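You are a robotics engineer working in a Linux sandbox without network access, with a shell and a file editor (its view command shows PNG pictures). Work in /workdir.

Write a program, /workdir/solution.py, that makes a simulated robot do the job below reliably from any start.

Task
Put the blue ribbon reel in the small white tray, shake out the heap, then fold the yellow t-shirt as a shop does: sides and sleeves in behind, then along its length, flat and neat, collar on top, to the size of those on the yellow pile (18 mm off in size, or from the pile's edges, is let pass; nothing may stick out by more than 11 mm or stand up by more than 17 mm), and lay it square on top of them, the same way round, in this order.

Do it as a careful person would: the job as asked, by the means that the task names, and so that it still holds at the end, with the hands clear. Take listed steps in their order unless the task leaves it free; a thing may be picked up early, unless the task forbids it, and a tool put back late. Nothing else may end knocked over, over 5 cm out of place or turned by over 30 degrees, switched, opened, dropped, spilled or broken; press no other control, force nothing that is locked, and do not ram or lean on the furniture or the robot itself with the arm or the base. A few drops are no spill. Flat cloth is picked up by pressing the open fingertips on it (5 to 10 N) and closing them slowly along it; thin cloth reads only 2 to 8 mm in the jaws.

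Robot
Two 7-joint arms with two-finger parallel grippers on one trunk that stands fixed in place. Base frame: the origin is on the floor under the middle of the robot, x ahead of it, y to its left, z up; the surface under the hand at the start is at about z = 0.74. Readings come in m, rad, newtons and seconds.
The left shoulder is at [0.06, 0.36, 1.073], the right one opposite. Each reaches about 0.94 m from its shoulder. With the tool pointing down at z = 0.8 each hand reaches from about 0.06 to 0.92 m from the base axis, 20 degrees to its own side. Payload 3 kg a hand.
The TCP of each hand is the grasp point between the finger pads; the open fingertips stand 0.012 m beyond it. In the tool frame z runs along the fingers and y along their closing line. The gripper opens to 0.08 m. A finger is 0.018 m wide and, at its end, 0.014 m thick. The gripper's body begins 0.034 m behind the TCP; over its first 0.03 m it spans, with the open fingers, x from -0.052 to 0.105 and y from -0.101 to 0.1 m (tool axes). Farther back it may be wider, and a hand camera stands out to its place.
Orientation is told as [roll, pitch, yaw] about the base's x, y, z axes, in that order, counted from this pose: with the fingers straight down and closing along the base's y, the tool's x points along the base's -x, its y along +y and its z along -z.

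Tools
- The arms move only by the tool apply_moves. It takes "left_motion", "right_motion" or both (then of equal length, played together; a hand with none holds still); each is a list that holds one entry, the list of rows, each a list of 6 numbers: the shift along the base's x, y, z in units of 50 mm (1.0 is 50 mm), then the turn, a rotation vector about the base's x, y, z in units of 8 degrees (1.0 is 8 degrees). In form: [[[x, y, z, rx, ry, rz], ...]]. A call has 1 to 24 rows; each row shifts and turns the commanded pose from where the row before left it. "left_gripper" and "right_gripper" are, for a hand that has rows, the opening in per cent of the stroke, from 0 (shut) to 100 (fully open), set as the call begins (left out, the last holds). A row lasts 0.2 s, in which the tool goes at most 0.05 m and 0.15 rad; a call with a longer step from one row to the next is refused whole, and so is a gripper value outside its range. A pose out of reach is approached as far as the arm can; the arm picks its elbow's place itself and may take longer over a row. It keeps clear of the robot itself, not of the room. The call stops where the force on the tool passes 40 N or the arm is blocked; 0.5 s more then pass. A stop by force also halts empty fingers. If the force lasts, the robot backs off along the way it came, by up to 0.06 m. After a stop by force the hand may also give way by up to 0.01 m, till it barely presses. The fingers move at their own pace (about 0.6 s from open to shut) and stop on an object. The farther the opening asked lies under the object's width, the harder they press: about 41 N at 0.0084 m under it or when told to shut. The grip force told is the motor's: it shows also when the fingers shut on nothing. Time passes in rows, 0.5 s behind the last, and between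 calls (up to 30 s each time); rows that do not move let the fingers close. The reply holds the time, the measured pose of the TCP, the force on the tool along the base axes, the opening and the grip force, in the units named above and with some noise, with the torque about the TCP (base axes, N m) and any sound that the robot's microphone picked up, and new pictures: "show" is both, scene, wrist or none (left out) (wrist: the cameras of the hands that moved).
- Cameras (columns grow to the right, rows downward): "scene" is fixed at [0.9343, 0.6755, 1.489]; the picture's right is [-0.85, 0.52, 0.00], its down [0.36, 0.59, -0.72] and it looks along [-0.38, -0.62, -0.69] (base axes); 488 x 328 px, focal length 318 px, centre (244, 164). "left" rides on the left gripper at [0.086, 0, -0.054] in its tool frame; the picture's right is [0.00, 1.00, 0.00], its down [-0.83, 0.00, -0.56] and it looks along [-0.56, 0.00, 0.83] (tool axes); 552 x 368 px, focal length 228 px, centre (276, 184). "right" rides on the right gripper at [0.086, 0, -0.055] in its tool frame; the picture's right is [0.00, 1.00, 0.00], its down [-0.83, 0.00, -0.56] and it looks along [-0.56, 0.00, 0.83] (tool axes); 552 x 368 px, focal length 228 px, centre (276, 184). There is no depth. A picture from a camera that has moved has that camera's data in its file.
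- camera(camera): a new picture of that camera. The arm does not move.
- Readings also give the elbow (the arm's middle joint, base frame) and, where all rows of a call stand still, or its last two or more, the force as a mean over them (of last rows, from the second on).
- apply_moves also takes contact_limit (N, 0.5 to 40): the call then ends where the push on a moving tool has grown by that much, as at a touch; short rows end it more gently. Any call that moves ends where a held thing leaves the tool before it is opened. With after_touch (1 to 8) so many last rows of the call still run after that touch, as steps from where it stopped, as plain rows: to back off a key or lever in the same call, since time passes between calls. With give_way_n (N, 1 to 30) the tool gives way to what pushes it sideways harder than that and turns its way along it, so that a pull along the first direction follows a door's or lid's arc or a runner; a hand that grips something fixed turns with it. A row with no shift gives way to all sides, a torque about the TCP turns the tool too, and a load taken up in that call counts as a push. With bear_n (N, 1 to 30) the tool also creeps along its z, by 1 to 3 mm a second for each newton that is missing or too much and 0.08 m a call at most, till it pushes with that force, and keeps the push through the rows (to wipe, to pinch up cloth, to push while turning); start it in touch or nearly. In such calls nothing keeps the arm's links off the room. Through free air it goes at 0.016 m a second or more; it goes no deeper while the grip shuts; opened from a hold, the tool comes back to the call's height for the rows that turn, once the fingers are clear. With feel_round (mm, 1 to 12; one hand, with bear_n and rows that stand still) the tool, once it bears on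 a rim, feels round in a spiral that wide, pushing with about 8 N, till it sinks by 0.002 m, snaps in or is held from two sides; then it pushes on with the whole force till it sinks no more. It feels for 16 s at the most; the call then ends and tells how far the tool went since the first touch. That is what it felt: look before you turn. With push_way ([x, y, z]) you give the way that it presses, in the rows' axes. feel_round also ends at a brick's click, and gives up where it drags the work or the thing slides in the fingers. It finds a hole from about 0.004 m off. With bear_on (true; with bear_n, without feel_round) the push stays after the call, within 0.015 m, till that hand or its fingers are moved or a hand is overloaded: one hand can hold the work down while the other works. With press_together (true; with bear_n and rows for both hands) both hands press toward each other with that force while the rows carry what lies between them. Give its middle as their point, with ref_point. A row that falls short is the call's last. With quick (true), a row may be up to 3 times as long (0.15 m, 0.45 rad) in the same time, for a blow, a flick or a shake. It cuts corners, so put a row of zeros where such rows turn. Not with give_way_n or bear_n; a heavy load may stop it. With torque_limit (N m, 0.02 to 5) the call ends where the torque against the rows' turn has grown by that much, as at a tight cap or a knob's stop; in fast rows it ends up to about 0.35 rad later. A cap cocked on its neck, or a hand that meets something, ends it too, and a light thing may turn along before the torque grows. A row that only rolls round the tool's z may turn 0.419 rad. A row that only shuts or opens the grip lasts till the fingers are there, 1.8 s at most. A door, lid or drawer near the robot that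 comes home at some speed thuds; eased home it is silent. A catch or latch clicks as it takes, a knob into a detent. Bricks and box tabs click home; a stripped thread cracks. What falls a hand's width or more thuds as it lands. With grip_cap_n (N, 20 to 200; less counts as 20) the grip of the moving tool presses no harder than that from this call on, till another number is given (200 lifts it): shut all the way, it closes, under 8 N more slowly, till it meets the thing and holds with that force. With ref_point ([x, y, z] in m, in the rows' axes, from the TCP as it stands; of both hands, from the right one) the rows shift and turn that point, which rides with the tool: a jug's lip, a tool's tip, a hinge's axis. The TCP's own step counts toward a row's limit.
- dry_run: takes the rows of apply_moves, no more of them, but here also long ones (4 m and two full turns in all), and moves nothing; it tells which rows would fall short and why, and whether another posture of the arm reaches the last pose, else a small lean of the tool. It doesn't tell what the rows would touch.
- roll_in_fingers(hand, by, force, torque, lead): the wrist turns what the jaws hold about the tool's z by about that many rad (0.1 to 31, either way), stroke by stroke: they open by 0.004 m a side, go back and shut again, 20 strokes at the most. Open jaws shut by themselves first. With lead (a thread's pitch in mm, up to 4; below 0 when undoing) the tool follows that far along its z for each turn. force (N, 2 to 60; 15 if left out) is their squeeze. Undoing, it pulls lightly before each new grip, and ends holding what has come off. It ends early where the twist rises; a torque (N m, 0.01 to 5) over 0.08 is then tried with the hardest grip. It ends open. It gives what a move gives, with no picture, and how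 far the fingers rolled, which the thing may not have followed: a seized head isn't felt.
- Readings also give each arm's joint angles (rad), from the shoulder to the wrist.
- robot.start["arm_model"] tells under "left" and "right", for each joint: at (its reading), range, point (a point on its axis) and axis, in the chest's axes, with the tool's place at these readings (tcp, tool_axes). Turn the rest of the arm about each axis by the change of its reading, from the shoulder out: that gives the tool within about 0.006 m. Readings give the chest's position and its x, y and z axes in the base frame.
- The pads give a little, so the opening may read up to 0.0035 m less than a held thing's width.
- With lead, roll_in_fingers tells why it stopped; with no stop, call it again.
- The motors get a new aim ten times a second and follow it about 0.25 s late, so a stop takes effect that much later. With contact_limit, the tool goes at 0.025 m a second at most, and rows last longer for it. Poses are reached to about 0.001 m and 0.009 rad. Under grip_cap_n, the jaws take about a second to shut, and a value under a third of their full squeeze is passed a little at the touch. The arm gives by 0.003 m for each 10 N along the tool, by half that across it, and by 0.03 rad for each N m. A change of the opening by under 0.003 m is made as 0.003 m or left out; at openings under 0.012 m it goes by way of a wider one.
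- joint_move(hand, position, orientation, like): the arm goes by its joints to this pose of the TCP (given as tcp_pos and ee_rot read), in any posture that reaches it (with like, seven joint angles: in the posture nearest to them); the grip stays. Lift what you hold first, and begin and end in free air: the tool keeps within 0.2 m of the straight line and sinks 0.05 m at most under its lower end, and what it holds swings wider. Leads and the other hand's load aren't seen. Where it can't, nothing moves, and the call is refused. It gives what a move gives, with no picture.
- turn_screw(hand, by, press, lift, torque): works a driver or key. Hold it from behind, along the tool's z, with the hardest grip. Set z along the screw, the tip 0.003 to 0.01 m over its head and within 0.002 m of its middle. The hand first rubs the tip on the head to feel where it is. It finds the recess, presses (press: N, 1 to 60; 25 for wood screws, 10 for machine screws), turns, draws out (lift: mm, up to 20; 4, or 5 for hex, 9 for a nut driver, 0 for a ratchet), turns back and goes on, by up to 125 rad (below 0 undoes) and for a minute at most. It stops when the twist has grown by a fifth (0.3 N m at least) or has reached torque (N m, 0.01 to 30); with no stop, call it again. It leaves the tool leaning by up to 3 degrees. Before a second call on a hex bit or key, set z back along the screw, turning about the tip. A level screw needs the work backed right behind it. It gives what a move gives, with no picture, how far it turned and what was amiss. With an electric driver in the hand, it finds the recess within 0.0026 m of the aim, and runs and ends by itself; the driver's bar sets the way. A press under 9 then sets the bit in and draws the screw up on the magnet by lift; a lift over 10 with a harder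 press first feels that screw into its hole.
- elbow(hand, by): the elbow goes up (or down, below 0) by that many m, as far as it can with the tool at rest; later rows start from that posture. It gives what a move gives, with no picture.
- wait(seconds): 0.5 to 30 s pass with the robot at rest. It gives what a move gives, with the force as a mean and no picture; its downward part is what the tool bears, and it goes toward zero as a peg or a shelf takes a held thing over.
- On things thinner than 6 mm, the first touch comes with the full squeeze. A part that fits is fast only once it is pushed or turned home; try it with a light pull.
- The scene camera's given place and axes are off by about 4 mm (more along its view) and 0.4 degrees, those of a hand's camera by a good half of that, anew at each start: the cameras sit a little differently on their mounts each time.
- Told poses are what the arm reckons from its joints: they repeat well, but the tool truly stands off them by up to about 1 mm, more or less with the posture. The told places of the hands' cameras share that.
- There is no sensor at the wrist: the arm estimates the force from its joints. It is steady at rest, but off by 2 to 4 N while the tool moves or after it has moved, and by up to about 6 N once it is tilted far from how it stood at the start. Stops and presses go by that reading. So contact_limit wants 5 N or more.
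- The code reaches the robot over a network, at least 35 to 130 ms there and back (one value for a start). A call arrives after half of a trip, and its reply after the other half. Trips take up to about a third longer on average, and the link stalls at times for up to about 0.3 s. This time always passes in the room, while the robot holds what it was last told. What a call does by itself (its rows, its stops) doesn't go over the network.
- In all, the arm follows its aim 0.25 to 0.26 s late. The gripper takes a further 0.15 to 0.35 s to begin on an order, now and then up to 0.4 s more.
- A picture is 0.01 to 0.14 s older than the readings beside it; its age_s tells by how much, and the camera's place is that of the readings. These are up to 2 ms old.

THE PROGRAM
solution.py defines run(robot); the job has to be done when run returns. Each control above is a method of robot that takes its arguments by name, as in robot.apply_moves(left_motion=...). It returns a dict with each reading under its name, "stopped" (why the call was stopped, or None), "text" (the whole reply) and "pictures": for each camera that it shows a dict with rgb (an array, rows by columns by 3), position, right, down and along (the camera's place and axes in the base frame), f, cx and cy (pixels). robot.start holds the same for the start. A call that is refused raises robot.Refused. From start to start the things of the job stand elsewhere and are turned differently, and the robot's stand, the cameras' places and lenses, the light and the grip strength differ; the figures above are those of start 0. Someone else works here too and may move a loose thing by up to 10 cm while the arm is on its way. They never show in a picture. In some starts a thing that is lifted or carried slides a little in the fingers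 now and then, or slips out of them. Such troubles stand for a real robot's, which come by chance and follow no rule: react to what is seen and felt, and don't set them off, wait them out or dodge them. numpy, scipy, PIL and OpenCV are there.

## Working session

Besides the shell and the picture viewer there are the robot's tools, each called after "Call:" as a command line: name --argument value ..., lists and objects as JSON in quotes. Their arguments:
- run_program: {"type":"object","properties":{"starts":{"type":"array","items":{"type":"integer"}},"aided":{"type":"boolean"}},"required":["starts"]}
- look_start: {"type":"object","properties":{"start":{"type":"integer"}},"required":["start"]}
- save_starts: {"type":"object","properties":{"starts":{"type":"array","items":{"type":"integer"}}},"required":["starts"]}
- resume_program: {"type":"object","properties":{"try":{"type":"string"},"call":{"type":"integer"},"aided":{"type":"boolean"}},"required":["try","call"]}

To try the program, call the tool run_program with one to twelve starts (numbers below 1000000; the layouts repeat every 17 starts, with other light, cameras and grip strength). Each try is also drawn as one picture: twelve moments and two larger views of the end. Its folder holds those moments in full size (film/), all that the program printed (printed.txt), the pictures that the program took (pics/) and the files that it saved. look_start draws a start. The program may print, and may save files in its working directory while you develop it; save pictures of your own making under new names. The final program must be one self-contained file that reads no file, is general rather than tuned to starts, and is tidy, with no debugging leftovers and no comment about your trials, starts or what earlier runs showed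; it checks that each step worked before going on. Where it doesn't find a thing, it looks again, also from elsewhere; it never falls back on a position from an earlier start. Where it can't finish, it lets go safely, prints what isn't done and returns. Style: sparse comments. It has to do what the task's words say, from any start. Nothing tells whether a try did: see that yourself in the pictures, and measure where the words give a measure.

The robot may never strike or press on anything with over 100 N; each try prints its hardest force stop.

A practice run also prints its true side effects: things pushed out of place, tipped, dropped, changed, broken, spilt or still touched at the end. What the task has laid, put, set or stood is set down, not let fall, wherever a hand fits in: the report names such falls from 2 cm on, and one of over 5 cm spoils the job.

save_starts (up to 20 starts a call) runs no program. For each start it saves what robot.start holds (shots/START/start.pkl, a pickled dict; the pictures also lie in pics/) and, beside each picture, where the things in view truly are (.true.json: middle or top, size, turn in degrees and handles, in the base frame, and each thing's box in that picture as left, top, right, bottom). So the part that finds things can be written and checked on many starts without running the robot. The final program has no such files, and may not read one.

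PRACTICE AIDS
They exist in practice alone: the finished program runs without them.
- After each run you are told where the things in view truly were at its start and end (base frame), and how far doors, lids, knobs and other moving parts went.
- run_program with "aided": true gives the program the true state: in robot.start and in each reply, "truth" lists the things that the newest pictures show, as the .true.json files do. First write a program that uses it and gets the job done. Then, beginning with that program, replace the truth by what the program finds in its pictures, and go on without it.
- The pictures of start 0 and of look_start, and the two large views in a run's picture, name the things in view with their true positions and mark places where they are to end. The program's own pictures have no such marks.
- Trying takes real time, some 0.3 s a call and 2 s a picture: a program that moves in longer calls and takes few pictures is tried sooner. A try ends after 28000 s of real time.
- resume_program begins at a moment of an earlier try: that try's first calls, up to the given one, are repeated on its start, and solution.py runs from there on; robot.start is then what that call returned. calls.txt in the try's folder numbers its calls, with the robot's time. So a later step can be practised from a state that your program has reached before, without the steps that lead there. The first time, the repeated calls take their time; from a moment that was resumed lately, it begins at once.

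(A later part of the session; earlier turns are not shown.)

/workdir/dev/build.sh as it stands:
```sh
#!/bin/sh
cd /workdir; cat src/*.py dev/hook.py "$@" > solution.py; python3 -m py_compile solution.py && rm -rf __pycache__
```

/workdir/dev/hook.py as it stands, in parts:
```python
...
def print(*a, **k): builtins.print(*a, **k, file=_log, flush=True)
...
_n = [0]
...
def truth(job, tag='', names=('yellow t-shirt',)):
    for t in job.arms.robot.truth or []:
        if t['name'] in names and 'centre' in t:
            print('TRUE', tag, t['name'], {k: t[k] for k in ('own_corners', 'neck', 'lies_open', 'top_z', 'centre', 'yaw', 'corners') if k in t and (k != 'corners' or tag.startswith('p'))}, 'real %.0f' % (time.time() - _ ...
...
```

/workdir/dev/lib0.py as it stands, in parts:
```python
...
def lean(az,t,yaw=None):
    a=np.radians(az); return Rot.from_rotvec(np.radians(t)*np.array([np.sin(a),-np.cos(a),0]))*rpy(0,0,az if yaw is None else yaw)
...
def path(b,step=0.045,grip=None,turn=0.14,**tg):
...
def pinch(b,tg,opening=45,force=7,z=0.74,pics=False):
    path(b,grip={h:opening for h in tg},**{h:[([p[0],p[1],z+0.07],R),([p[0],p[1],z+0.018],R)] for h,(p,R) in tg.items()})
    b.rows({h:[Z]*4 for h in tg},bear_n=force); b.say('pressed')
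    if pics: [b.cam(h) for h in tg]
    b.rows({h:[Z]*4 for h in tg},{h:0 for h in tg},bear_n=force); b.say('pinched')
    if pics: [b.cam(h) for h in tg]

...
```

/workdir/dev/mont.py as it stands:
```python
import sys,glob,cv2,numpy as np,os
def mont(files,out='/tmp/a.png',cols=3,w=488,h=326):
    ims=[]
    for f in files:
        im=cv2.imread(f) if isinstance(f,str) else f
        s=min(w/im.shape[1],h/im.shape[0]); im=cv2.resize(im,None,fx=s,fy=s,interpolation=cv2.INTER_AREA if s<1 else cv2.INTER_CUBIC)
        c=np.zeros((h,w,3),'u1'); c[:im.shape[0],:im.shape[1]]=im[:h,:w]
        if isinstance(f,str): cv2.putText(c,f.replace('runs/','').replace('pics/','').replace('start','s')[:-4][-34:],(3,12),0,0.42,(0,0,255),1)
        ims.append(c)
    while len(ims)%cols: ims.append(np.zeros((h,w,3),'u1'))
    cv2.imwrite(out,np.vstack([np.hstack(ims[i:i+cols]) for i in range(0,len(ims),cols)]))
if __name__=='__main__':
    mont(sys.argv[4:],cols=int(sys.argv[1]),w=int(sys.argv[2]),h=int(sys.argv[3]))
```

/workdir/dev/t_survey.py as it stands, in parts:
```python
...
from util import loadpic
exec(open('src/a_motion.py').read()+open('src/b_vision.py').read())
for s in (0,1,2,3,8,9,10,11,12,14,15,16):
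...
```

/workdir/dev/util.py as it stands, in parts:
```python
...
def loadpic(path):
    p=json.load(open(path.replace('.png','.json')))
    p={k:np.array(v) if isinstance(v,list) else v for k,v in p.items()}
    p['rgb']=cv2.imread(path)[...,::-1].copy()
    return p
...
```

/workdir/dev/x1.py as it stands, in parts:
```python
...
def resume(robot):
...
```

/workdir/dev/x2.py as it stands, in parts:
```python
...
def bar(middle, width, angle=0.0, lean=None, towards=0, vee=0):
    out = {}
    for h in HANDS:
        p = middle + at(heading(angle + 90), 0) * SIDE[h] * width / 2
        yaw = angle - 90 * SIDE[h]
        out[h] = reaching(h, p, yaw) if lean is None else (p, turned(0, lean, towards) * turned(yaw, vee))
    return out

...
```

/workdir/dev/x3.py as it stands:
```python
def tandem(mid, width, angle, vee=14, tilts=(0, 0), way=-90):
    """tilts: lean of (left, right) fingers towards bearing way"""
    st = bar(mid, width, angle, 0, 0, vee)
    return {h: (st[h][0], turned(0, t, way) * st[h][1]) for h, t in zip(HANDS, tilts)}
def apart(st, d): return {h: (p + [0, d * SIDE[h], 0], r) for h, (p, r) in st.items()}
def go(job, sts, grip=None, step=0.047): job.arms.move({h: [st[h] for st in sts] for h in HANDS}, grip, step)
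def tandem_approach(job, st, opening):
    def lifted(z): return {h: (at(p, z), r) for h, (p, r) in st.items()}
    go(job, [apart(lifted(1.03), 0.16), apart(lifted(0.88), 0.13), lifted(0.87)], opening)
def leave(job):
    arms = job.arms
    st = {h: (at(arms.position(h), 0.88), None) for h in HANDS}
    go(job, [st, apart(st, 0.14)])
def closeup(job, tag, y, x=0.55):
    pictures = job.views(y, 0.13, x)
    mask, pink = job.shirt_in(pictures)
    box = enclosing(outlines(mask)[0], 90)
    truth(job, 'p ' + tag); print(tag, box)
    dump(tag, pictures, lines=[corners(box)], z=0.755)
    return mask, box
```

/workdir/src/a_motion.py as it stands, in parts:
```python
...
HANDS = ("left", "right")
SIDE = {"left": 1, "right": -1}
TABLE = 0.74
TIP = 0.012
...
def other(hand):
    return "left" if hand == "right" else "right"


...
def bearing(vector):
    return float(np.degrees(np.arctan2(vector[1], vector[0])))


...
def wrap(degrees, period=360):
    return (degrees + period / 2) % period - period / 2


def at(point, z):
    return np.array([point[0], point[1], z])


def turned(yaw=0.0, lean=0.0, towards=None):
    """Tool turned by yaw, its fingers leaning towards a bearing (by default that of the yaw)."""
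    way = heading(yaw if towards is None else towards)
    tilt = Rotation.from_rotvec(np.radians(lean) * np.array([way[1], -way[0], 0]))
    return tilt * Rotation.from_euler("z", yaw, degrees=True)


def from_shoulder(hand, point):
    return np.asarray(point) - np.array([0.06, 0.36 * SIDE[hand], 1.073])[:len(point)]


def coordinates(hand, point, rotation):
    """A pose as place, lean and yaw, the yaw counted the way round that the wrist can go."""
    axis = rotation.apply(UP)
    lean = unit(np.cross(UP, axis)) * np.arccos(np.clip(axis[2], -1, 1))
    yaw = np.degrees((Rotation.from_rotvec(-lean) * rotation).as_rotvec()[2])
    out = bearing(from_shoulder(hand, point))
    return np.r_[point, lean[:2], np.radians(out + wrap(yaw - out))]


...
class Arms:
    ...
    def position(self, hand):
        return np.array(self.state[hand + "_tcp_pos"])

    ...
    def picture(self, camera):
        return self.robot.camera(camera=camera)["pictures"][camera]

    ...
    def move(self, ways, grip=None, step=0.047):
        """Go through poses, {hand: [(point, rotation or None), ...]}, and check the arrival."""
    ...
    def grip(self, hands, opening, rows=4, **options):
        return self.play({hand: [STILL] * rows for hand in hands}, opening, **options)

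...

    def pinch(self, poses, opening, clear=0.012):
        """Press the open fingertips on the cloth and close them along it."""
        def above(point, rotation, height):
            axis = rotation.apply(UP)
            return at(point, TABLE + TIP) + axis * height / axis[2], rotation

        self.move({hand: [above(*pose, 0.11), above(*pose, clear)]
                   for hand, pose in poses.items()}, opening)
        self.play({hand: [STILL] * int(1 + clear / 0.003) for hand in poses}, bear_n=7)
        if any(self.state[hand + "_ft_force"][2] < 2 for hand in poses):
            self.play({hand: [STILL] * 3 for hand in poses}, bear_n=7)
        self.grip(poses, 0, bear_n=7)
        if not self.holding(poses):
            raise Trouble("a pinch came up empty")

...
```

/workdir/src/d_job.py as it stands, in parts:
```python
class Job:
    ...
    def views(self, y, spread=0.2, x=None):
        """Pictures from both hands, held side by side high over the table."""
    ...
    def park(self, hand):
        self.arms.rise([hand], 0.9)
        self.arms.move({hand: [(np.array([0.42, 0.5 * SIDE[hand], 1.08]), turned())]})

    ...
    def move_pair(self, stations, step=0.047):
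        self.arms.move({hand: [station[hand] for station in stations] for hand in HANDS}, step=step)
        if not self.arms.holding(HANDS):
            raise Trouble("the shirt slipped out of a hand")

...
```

```bash
cd /workdir; d=$(ls -d runs/* | tail -1); cat $d/log.txt | cut -c1-420; ls $d $d/pics; python3 dev/mont.py 3 520 360 $d/pics/*scene.png $d/v*.png
```

```text
  #1 t=284.5 wait {'seconds': 0.5} [0.0751, 0.4018, 1.396] [0.0527, -0.4347, 1.3911]
  #137 t=290.1 {'left_gripper': 55.0, 'right_gripper': 55.0} l [0.486, 0.123, 1.031] [0, -14, 1] F[0.5, 1.5, -1.6] g0.0440 r [0.66, -0.194, 1.029] [0, -14, -180] F[-0.5, -1.3, -0.6] g0.0435  
  #138 t=292.1 {'left_gripper': 55.0, 'right_gripper': 55.0} l [0.486, -0.037, 0.87] [0, -14, 1] F[-0.8, 1.6, -1.1] g0.0440 r [0.659, -0.034, 0.87] [0, -14, -180] F[0.2, 0.8, 1.8] g0.0435  
  #139 t=293.3 {'left_gripper': 55.0, 'right_gripper': 55.0} l [0.478, -0.036, 0.778] [0, -14, 1] F[0.0, 0.9, 0.1] g0.0440 r [0.668, -0.035, 0.778] [0, -14, -179] F[-0.1, 0.7, 0.0] g0.0435  
  #140 t=295.8 {'bear_n': 7} l [0.484, -0.035, 0.759] [0, -14, 1] F[-0.9, 0.3, 1.1] g0.0440 r [0.662, -0.035, 0.756] [0, -14, -180] F[-0.4, -0.3, 7.6] g0.0437  
  #141 t=297.0 {'bear_n': 7} l [0.485, -0.036, 0.758] [0, -14, 1] F[-2.8, 1.0, 5.2] g0.0438 r [0.662, -0.035, 0.756] [0, -14, -180] F[-0.7, -0.3, 7.9] g0.0437  
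  #142 t=303.2 {'bear_n': 7, 'left_gripper': 0.0, 'right_gripper': 0.0} l [0.485, -0.036, 0.758] [0, -14, 0] F[-2.0, 0.2, 7.0] g0.0077 r [0.662, -0.034, 0.756] [0, -14, -180] F[-0.7, -1.1, 7.5] g0.0062  
  #143 t=305.4 {} l [0.484, 0.066, 0.907] [-4, -14, 1] F[-0.2, -0.8, -3.2] g0.0074 r [0.661, 0.065, 0.908] [-10, -14, -177] F[-1.8, -2.0, -0.7] g0.0037  
  #144 t=0.0 camera {'camera': 'scene'}
  #145 t=307.8 {} l [0.484, -0.126, 0.9] [-10, -14, 3] F[0.1, 1.6, -1.3] g0.0074 r [0.661, -0.124, 0.9] [-8, -14, -178] F[0.8, 0.7, 0.8] g0.0037  
  #146 t=0.0 camera {'camera': 'scene'}
  #147 t=310.2 {} l [0.484, -0.305, 0.783] [-10, -14, 3] F[0.3, -0.3, -1.0] g0.0074 r [0.662, -0.304, 0.782] [-8, -14, -178] F[0.5, -0.4, 0.5] g0.0037  
  #148 t=0.0 camera {'camera': 'scene'}
  #149 t=312.4 {'left_gripper': 40.0, 'right_gripper': 40.0} l [0.484, -0.305, 0.781] [-10, -14, 3] F[0.2, -0.8, -0.9] g0.0323 r [0.662, -0.304, 0.782] [-8, -14, -178] F[0.6, -1.9, -0.2] g0.0317  
  #150 t=313.7 {} l [0.484, -0.325, 0.831] [-10, -14, 3] F[1.1, -0.5, -2.1] g0.0323 r [0.661, -0.324, 0.832] [-8, -14, -178] F[0.5, 0.0, 1.2] g0.0317  
  #151 t=319.1 {} l [0.485, -0.259, 0.881] [-10, -14, 3] F[0.4, -1.7, -0.3] g0.0323 r [0.662, -0.391, 0.88] [11, 12, 13] F[-1.0, -0.7, -0.4] g0.0317  
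  #152 t=324.9 {} l [0.485, -0.187, 0.881] [-10, -14, 3] F[-0.9, -0.3, -0.4] g0.0323 r [0.662, -0.459, 0.88] [-12, -11, -160] F[-0.4, 0.2, 0.4] g0.0317  right hand out of reach, approached as far as the arm can: row 24 (row 24: the arm would meet the other arm; short by 0.003 m and 0.14 rad)
  #153 t=325.7 {} l [0.485, -0.184, 0.881] [-10, -14, 3] F[-0.6, 0.2, -0.8] g0.0323 r [0.662, -0.459, 0.88] [-12, -11, -161] F[-0.4, 0.2, 0.8] g0.0317  right hand out of reach, approached as far as the arm can: row 1 (row 1: the arm would meet the other arm; short by 0.003 m and 0.122 rad)
TROUBLE the right hand did not arrive
  #154 t=0.0 camera {'camera': 'scene'}
runs/024_start9:
calls.txt
film
film.png
log.txt
pics
printed.txt
solution.py

runs/024_start9/pics:
172_right.json
172_right.png
182_scene.json
182_scene.png
184_scene.json
184_scene.png
186_scene.json
186_scene.png
192_scene.json
192_scene.png[ WARN:0@0.035] global loadsave.cpp:275 findDecoder imread_('runs/024_start9/v*.png'): can't open/read file: check file path/integrity
Traceback (most recent call last):
  File "/workdir/dev/mont.py", line 13, in <module>
    mont(sys.argv[4:],cols=int(sys.argv[1]),w=int(sys.argv[2]),h=int(sys.argv[3]))
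    ~~~~^^^^^^^^^^^^^^^^^^^^^^^^^^^^^^^^^^^^^^^^^^^^^^^^^^^^^^^^^^^^^^^^^^^^^^^^^^
  File "/workdir/dev/mont.py", line 6, in mont
    s=min(w/im.shape[1],h/im.shape[0]); im=cv2.resize(im,None,fx=s,fy=s,interpolation=cv2.INTER_AREA if s<1 else cv2.INTER_CUBIC)
            ^^^^^^^^
AttributeError: 'NoneType' object has no attribute 'shape'
```

View /tmp/a.png

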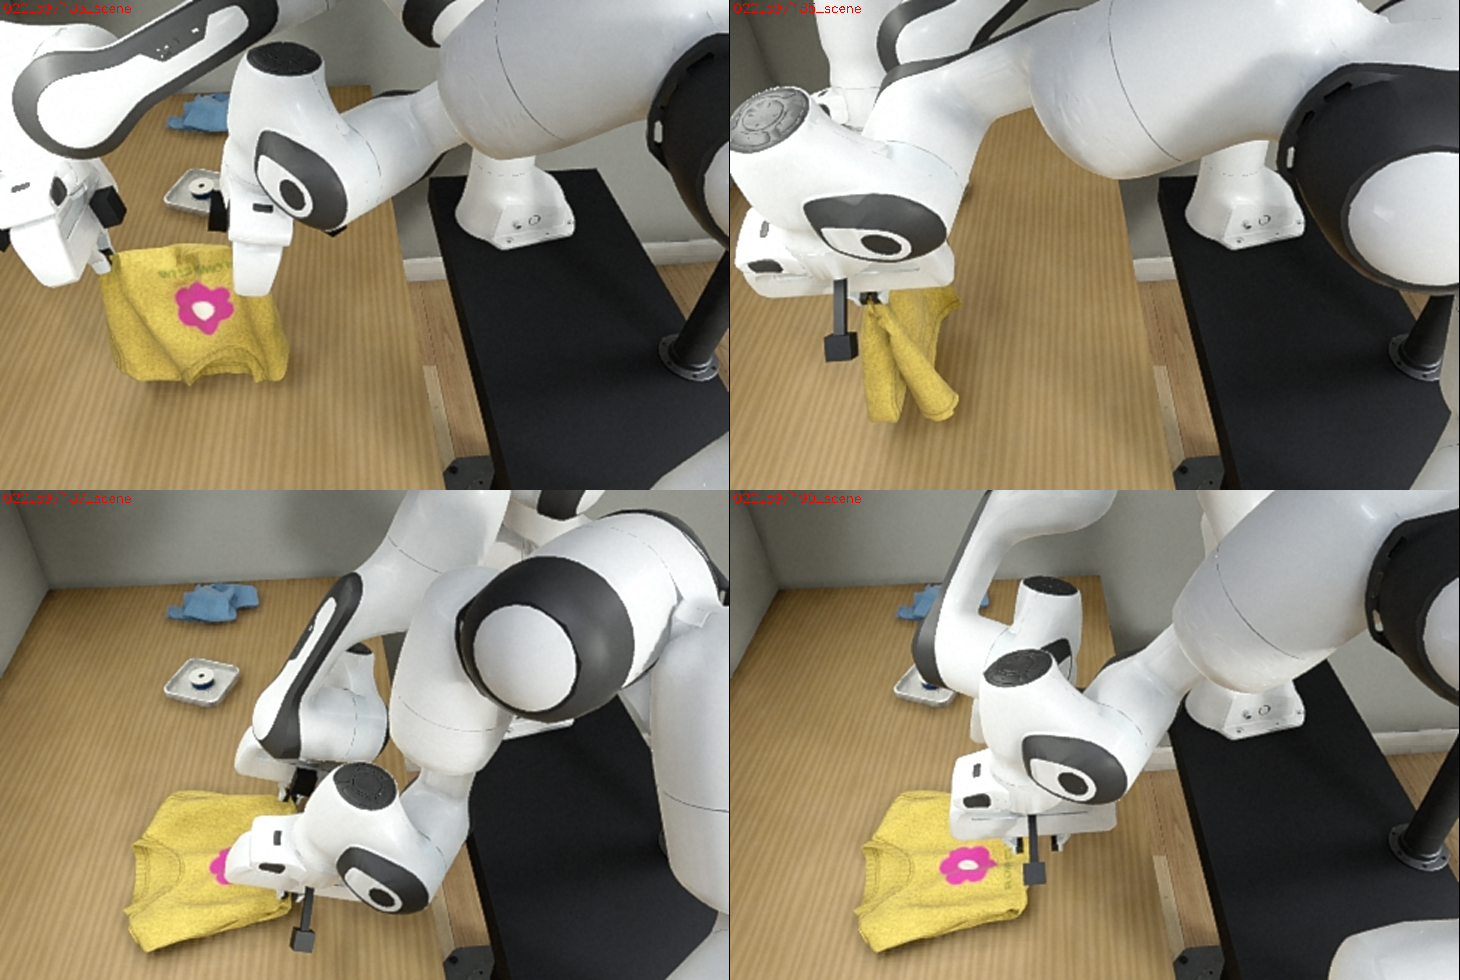

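```bash
cd /workdir && python3 - <<'EOF'
p='src/a_motion.py'; s=open(p).read()
s=s.replace('''    out = bearing(from_shoulder(hand, point))
    return np.r_[point, lean[:2], np.radians(out + wrap(yaw - out))]''','''    middle = -40 * SIDE[hand]
    return np.r_[point, lean[:2], np.radians(middle + wrap(yaw - middle))]''')
open(p,'w').write(s)
EOF
cat > dev/show.sh <<'EOF'
#!/bin/sh
# show.sh [run] : log and montage
cd /workdir; d=${1:+runs/$1}; d=${d:-$(ls -d runs/* | tail -1)}; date; echo $d
cut -c1-${W:-400} $d/log.txt; tail -5 $d/printed.txt | cut -c1-300
rm -f /tmp/a.png; python3 dev/mont.py ${C:-3} ${PW:-520} ${PH:-380} $(ls $d/pics/*scene.png $d/v*.png 2>/dev/null | grep -v /000_)
EOF
chmod +x dev/show.sh; C=2 PW=730 PH=490 dev/show.sh >/dev/null
```

```text
(no output)
```

View /tmp/a.png

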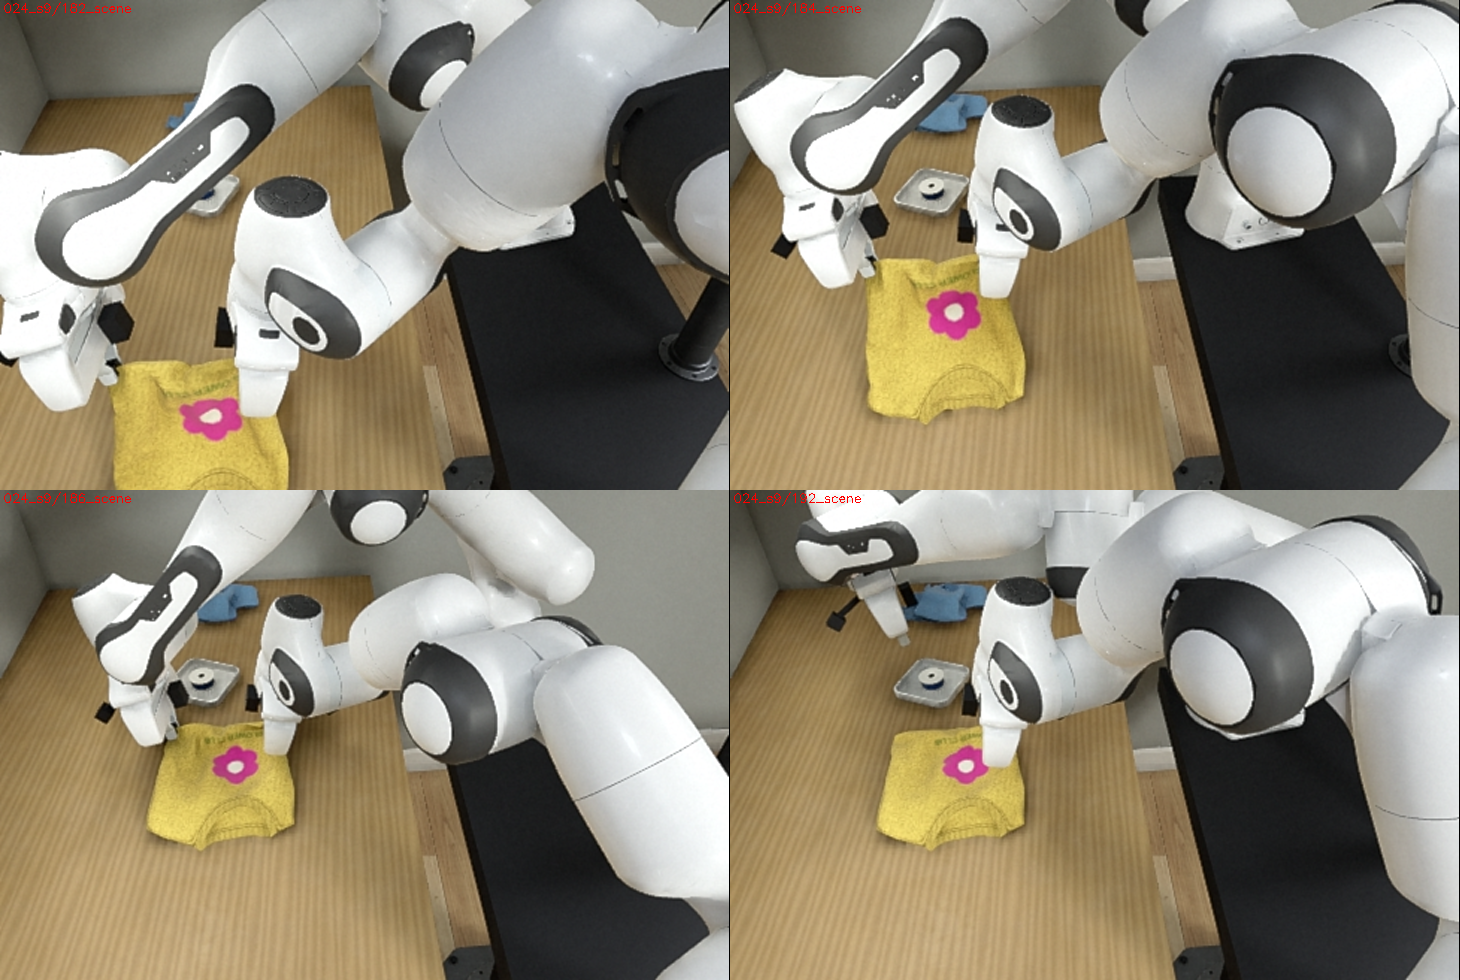

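View /workdir/runs/024_start9/film.png

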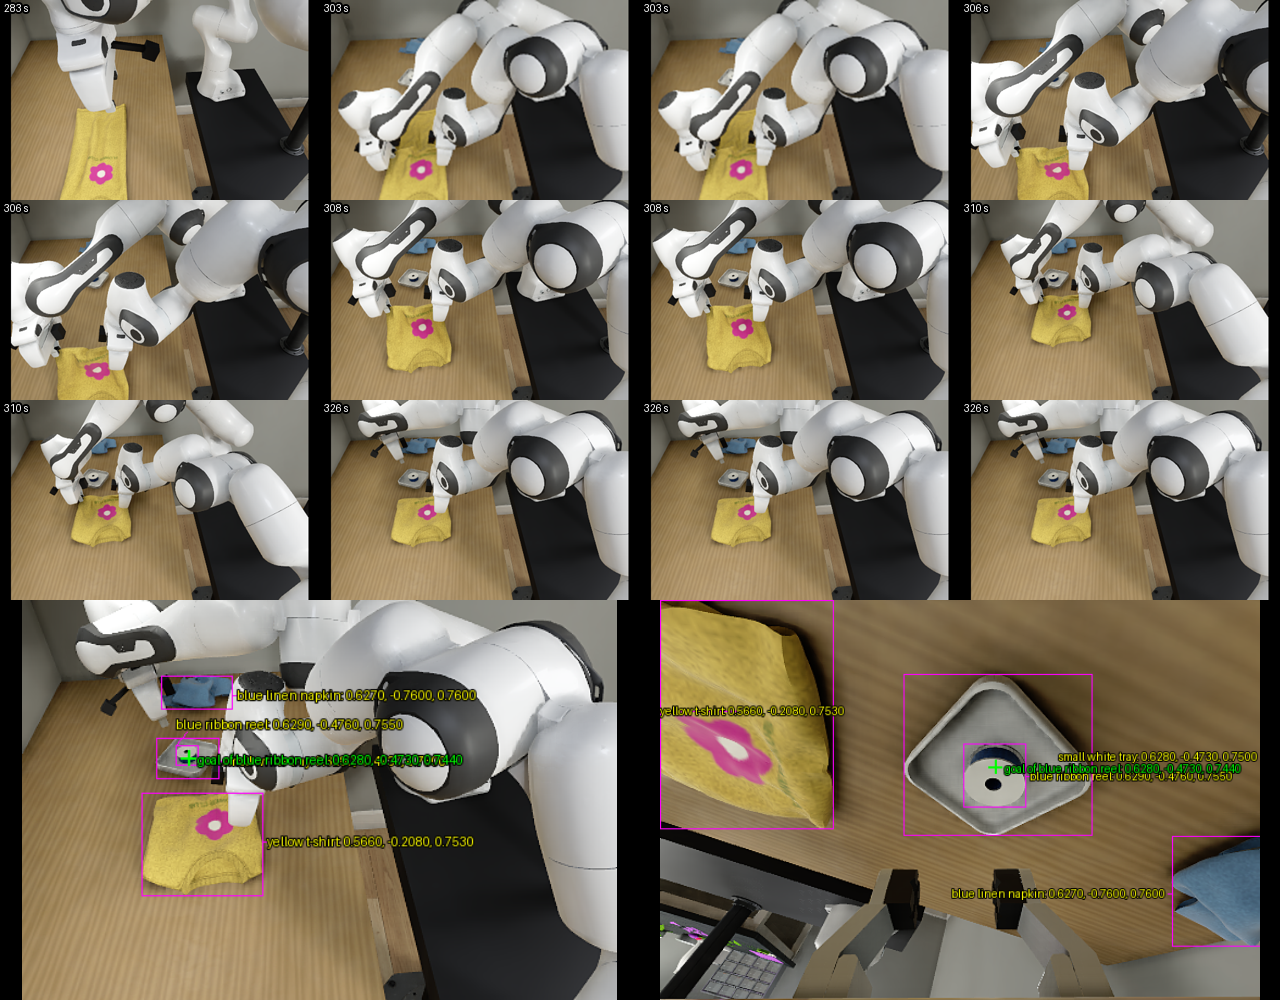

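```bash
cd /workdir && cat >> dev/x3.py <<'EOF'
def survey_packet(job, tag, centre, hand='right', z=1.0):
    arms = job.arms
    job.park(other(hand))
    ims = []
    for d in ((0, -0.05), (0, 0.05)):
        arms.move({hand: [(at(centre + d + np.array([0.02, 0]), z), turned(0, -10))]}, 100)
        ims.append(arms.picture(hand))
    truth(job, 'p ' + tag)
    arms.move({hand: [(at(centre + np.array([0.05, 0]), 0.9), turned(0, 0))]}, 100)
    arms.picture(hand)
    return ims
EOF
cat > dev/e24.py <<'EOF'
def run(robot):
    job = resume(robot); arms = job.arms; _n[0] += 150
    try:
        leave(job)
        mask, box = closeup(job, 'packet', -0.15)
        survey_packet(job, 'packet', box.centre)
        job.views(-0.05)
    except Trouble as t:
        print('TROUBLE', t); arms.picture('scene')
EOF
dev/build.sh dev/x1.py dev/x2.py dev/x3.py dev/e24.py
```

```text
(no output)
```

Call:
resume_program --try "024_start9" --call 150 --aided true

```text
start 9: the program ran to its end; ended at 336 s after 16 calls; force stops 0; side effects: tee board was pushed out of place; picture: runs/025_start9/film.png
truly, at the start (base frame, m): blue ribbon reel middle [0.393, 0.111, 0.8], turned -94.0 degrees; small white tray top [0.628, -0.473, 0.744], turned -113.0 degrees; yellow t-shirt middle [0.504, -0.203, 0.776], its own corners (two of the hem, then the upper outer ends) [[0.431, -0.199, 0.743], [0.516, -0.181, 0.76], [0.52, -0.304, 0.741], [0.45, -0.126, 0.741]], the middle of its top edge [0.597, -0.251, 0.742], 17% lying open; folded yellow t-shirt middle [0.459, 0.105, 0.779], turned -94.0 degrees; grey pile mat middle [0.463, 0.105, 0.744], turned -94.0 degrees; small white tray middle [0.628, -0.473, 0.75], turned -113.0 degrees; blue linen napkin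 middle [0.627, -0.76, 0.76], its own corners [[0.615, -0.762, 0.741], [0.555, -0.816, 0.741], [0.644, -0.792, 0.787], [0.743, -0.737, 0.741]], 16% lying open
truly, at the end (base frame, m): blue ribbon reel middle [0.629, -0.476, 0.755], turned -156.0 degrees; small white tray top [0.628, -0.473, 0.744], turned -113.0 degrees; yellow t-shirt middle [0.566, -0.208, 0.753], its own corners (two of the hem, then the upper outer ends) [[0.529, -0.136, 0.742], [0.642, -0.116, 0.746], [0.567, -0.149, 0.747], [0.599, -0.166, 0.754]], the middle of its top edge [0.538, -0.083, 0.742], 30% lying open
```

```bash
cd /workdir && dev/show.sh; d=$(ls -d runs/* | tail -1); ls $d/pics; python3 dev/mont.py 2 730 490 $d/v*.png $(ls $d/pics/*right.png | tail -4 | head -3)
```

```text
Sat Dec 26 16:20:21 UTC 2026
runs/025_start9
  #1 t=314.8 wait {'seconds': 0.5} [0.2071, 0.0858, 1.174] [0.3057, -0.2767, 1.2711]
  #152 t=317.2 {} l [0.484, -0.185, 0.88] [-10, -14, 3] F[0.6, 0.8, -1.0] g0.0323 r [0.663, -0.463, 0.88] [-8, -14, -178] F[-1.9, 0.1, -0.2] g0.0317  
  #153 t=322.6 {'left_gripper': 100.0, 'right_gripper': 100.0} l [0.549, -0.02, 1.221] [0, 10, 0] F[-1.3, -0.9, -1.3] g0.0800 r [0.549, -0.281, 1.222] [0, 10, 0] F[0.7, 0.4, 0.2] g0.0797  
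  #154 t=0.0 camera {'camera': 'left'} None None
  #155 t=0.0 camera {'camera': 'right'}
TRUE p packet yellow t-shirt {'own_corners': [[0.529, -0.136, 0.742], [0.642, -0.116, 0.746], [0.567, -0.149, 0.747], [0.599, -0.166, 0.754]], 'neck': [0.538, -0.083, 0.742], 'lies_open': 0.3, 'top_z': 0.778, 'centre': [0.566, -0.208, 0.753], 'corners': [[0.448, -0.096, 0.748], [0.462, -0.313, 0.758], [0.677, -0.313, 0.75], [0.675, -0.097, 0.752]]} real 244
packet Box(centre=array([ 0.56676156, -0.20035458]), yaw=90.77423322200775, size=array([0.26000329, 0.24057264]))
  #156 t=326.2 {} l [0.419, 0.501, 1.08] [0, 0, 0] F[-0.1, -1.2, -0.9] g0.0800  
  #157 t=327.8 {'right_gripper': 100.0} r [0.586, -0.251, 1.0] [0, 10, 0] F[-1.0, 0.1, 2.2] g0.0797  
  #158 t=0.0 camera {'camera': 'right'}
  #159 t=329.9 {'right_gripper': 100.0} r [0.588, -0.151, 1.0] [0, 10, 0] F[0.4, -0.3, 1.3] g0.0797  
  #160 t=0.0 camera {'camera': 'right'}
TRUE p packet yellow t-shirt {'own_corners': [[0.529, -0.136, 0.742], [0.642, -0.116, 0.746], [0.567, -0.149, 0.747], [0.599, -0.166, 0.754]], 'neck': [0.538, -0.083, 0.742], 'lies_open': 0.3, 'top_z': 0.778, 'centre': [0.566, -0.208, 0.753], 'corners': [[0.448, -0.096, 0.748], [0.462, -0.313, 0.758], [0.677, -0.313, 0.75], [0.675, -0.097, 0.752]]} real 256
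  #161 t=331.3 {'right_gripper': 100.0} r [0.616, -0.2, 0.9] [0, 0, 0] F[-0.6, 0.6, 1.7] g0.0797  
  #162 t=0.0 camera {'camera': 'right'}
  #163 t=334.6 {'left_gripper': 100.0, 'right_gripper': 100.0} l [0.451, 0.152, 1.22] [0, 10, 0] F[0.6, -1.1, -0.4] g0.0800 r [0.45, -0.251, 1.219] [0, 10, 0] F[-2.0, 2.1, 0.8] g0.0797  
  #164 t=336.2 elbow {'hand': 'right', 'by': 0.3} [0.061, 0.371, 1.3991] [0.0352, -0.4081, 1.3951] ed as far as the arm can: row 1 / chest position: [-0.0001, 0.0001, 1.073] / chest axes: [[1.0, 0.0, 0.0001], [0.0, 1.0, -0.0001], [-0.0001, 0.0001, 1.0]]
  #165 t=0.0 camera {'camera': 'left'} None None
  #166 t=0.0 camera {'camera': 'right'}
194_left.json
194_left.png
195_right.json
195_right.png
198_right.json
198_right.png
200_right.json
200_right.png
202_right.json
202_right.png
205_left.json
205_left.png
206_right.json
206_right.png
```

View /tmp/a.png

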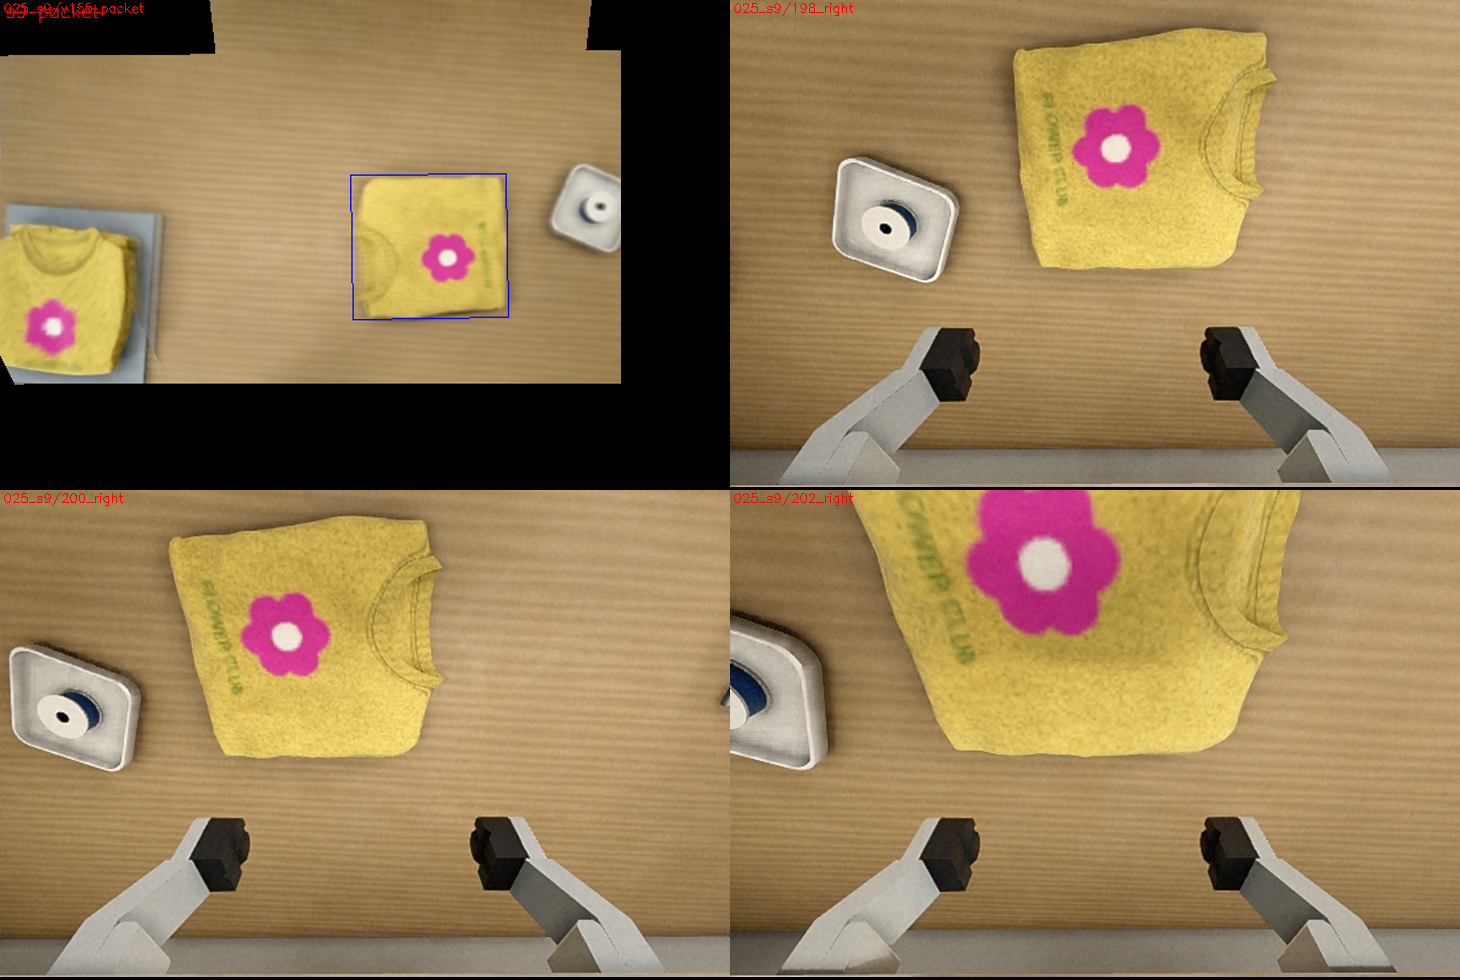

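```bash
cd /workdir && cat dev/util.py && cat > dev/stereo.py <<'EOF'
import sys; sys.path.insert(0,'/workdir/dev')
import numpy as np, cv2
from util import loadpic
def warp(p,X,Y,z):
    off=np.dstack([X,Y,np.broadcast_to(z,X.shape)])-p['position']; d=off@p['along']
    c=p['cx']+p['f']*(off@p['right'])/d-0.5; r=p['cy']+p['f']*(off@p['down'])/d-0.5
    return c.astype('f4'),r.astype('f4')
def stereo(ps,centre,half=0.17,zs=np.arange(0.73,0.86,0.001),cell=0.001,sig=5):
    a=np.arange(half,-half,-cell); X,Y=np.meshgrid(centre[0]+a,centre[1]+a,indexing='ij')
    gs=[]
    for p in ps:
        g=np.log(p['rgb'].astype('f4')+4); g=cv2.GaussianBlur(g,(0,0),0.6)-cv2.GaussianBlur(g,(0,0),3); gs.append(g[...,0]+g[...,1])
    vol=[]
    for z in zs:
        w=[cv2.remap(g,*warp(p,X,Y,z),cv2.INTER_LINEAR) for g,p in zip(gs,ps)]; s=0;n=0
        B=lambda x: cv2.GaussianBlur(x,(0,0),sig); v=[B(x*x) for x in w]
        for i in range(len(w)):
            for j in range(i): s=s+B(w[i]*w[j])/np.sqrt(v[i]*v[j]+1e-9); n+=1
        vol.append(s/n)
    vol=np.array(vol); H=zs[vol.argmax(0)].astype('f4'); H=cv2.medianBlur(H,5); q=vol.max(0)
    rgb=np.mean([cv2.remap(p['rgb'],*warp(p,X,Y,H),cv2.INTER_LINEAR) for p in ps],0).astype('u1')
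    return X,Y,H,q,rgb
def report(ps,centre,base=0.74,tag=''):
    X,Y,H,q,rgb=stereo(ps,centre,zs=np.arange(base-0.012,base+0.06,0.001))
    l=np.log(rgb.astype('f4')+4); warm=l[...,1]-l[...,2]; green=l[...,1]-l[...,0]
    m=((np.minimum(warm+2*green,warm-0.2)>0.21)|((warm<0)&(green<-0.45)))&(q>0.35)
    m=cv2.erode(cv2.morphologyEx(m.astype('u1'),cv2.MORPH_CLOSE,np.ones((5,5))),np.ones((5,5)))>0
    h=(H[m]-base)*1000; txt=tag+' h p10/50/75/90/99 %s'%np.round(np.percentile(h,[10,50,75,90,99])).astype(int)
    print(txt)
    col=cv2.applyColorMap(np.clip((H-base)/0.045*255,0,255).astype('u1'),cv2.COLORMAP_JET); col[q<0.35]=0
    im=np.hstack([rgb[...,::-1],col]).copy(); cv2.putText(im,txt,(4,14),0,0.45,(255,255,255),1)
    return im
if __name__=='__main__':
    ps=[loadpic(f) for f in sys.argv[4:]]
    im=report(ps,np.array([float(sys.argv[1]),float(sys.argv[2])]),float(sys.argv[3]))
    cv2.imwrite('/tmp/a.png',cv2.resize(im,None,fx=2,fy=2))
EOF
python3 dev/stereo.py 0.567 -0.2 0.74 runs/025_start9/pics/198_right.png runs/025_start9/pics/200_right.png
```

```text
import numpy as np, cv2, pickle, json
def project(p, P):
    P=np.asarray(P,float); d=P-np.asarray(p['position'])
    z=d@np.asarray(p['along'])
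    return np.stack([p['cx']+p['f']*(d@np.asarray(p['right']))/z, p['cy']+p['f']*(d@np.asarray(p['down']))/z],-1), z
def ortho(p,z=0.74,x=(0.2,1.2),y=(-1.1,0.8),res=0.002):
    xs=np.arange(x[1],x[0],-res); ys=np.arange(y[1],y[0],-res)
    X,Y=np.meshgrid(xs,ys,indexing='ij')
    uv,d=project(p,np.stack([X,Y,np.full_like(X,z)],-1))
    uv[d<0.01]=-100
    return cv2.remap(p['rgb'],(uv[...,0]-.5).astype('f4'),(uv[...,1]-.5).astype('f4'),cv2.INTER_LINEAR)
def grid(im,x,y,res,step=0.1):
    im=im.copy()
    for v in np.arange(np.ceil(x[0]/step)*step,x[1],step):
        r=int((x[1]-v)/res); cv2.line(im,(0,r),(12,r),(255,0,0),1); cv2.putText(im,'%.1f'%v,(14,r+4),0,0.4,(255,0,0))
        for w in np.arange(np.ceil(y[0]/step)*step,y[1],step):
            cv2.circle(im,(int((y[1]-w)/res),r),1,(255,0,0),-1)
    for v in np.arange(np.ceil(y[0]/step)*step,y[1],step):
        c=int((y[1]-v)/res); cv2.putText(im,'%.1f'%v,(c-12,12),0,0.4,(255,0,0))
    return im
def loadpic(path):
    p=json.load(open(path.replace('.png','.json')))
    p={k:np.array(v) if isinstance(v,list) else v for k,v in p.items()}
    p['rgb']=cv2.imread(path)[...,::-1].copy()
    return p
def save(path,im): cv2.imwrite(path,im[...,::-1] if im.ndim==3 else im)
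 h p10/50/75/90/99 [11 25 29 31 59]
```

View /tmp/a.png

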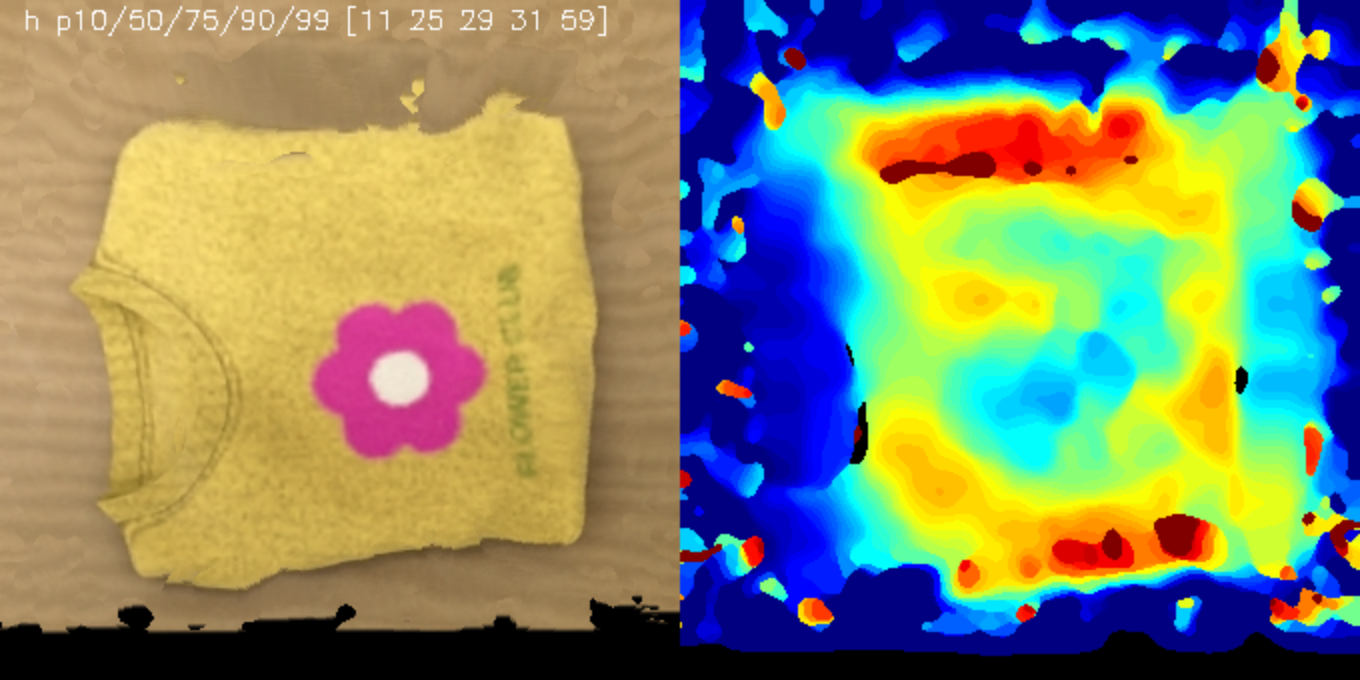

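```bash
cd /workdir && python3 - <<'EOF'
p='src/a_motion.py'; s=open(p).read()
s=s.replace("def pinch(self, poses, opening, clear=0.012):","def pinch(self, poses, opening, clear=0.012, force=7):")
s=s.replace("bear_n=7","bear_n=force")
open(p,'w').write(s)
EOF
cat > dev/e25.py <<'EOF'
def run(robot):
    job = resume(robot); arms = job.arms; _n[0] += 166
    try:
        mid = np.array([0.5665, -0.125]); u = np.array([0, -1.0])
        st = tandem(at(mid, TABLE + TIP), 0.177, 90, 14, (6, 6))
        tandem_approach(job, st, 80)
        arms.pinch(st, 80, clear=0.032, force=10)
        arms.picture('scene')
        path = [tandem(at(mid + u * d, z), 0.179, 90, 14, t) for d, z, t in ((0.0, 0.79, (6, 6)), (0.02, 0.87, (6, 0)), (0.05, 0.95, (8, -8)), (0.06, 1.02, (8, -8)))]
        job.move_pair(path, 0.03)
        arms.picture('scene')
        def tilt(st, t): return {h: (p, turned(0, t, -90 * SIDE[h]) * r) for h, (p, r) in st.items()}
        a = mid + u * 0.06; b = np.array([0.45, -0.03])
        job.move_pair([tilt(bar(at(a + (b - a) * p, 1.03), 0.179, 90 * (1 - p), 0, 0, 14), 8 * (1 - p)) for p in (0.2, 0.4, 0.7, 1)], 0.03)
        arms.picture('scene')
        job.move_pair([bar(np.array([x, -0.03, z]), 0.179, 0, lean, 180, 14) for x, z, lean in ((0.45, 0.985, 0), (0.49, 0.945, 0), (0.58, 0.87, 0), (0.655, 0.80, 0), (0.68, 0.778, 0))], 0.025)
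        arms.picture('scene')
        arms.grip(HANDS, 40)
        u = np.array([1.0, 0])
        arms.move({h: [(arms.position(h) + at(u * 0.045, 0.0), None), (arms.position(h) + at(u * 0.045, 0.05), None)] for h in HANDS}, step=0.03)
        leave(job)
        survey_packet(job, 'packet', np.array([0.57, -0.03]))
    except Trouble as t:
        print('TROUBLE', t); arms.picture('scene')
EOF
dev/build.sh dev/x1.py dev/x2.py dev/x3.py dev/e25.py
```

```text
(no output)
```

Call:
resume_program --try "025_start9" --call 166 --aided true

```text
start 9: the program ran to its end; ended at 384 s after 24 calls; force stops 0; side effects: tee board was pushed out of place; picture: runs/026_start9/film.png
truly, at the start (base frame, m): blue ribbon reel middle [0.393, 0.111, 0.8], turned -94.0 degrees; small white tray top [0.628, -0.473, 0.744], turned -113.0 degrees; yellow t-shirt middle [0.504, -0.203, 0.776], its own corners (two of the hem, then the upper outer ends) [[0.431, -0.199, 0.743], [0.516, -0.181, 0.76], [0.52, -0.304, 0.741], [0.45, -0.126, 0.741]], the middle of its top edge [0.597, -0.251, 0.742], 17% lying open; folded yellow t-shirt middle [0.459, 0.105, 0.779], turned -94.0 degrees; grey pile mat middle [0.463, 0.105, 0.744], turned -94.0 degrees; small white tray middle [0.628, -0.473, 0.75], turned -113.0 degrees; blue linen napkin middle [0.627, -0.76, 0.76], its own corners [[0.615, -0.762, 0.741], [0.555, -0.816, 0.741], [0.644, -0.792, 0.787], [0.743, -0.737, 0.741]], 16% lying open
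truly, at the end (base frame, m): blue ribbon reel middle [0.629, -0.476, 0.755], turned -156.0 degrees; yellow t-shirt middle [0.605, -0.047, 0.757], its own corners (two of the hem, then the upper outer ends) [[0.58, -0.169, 0.742], [0.705, -0.098, 0.752], [0.671, -0.031, 0.741], [0.641, -0.066, 0.76]], the middle of its top edge [0.689, -0.005, 0.742], 28% lying open
```

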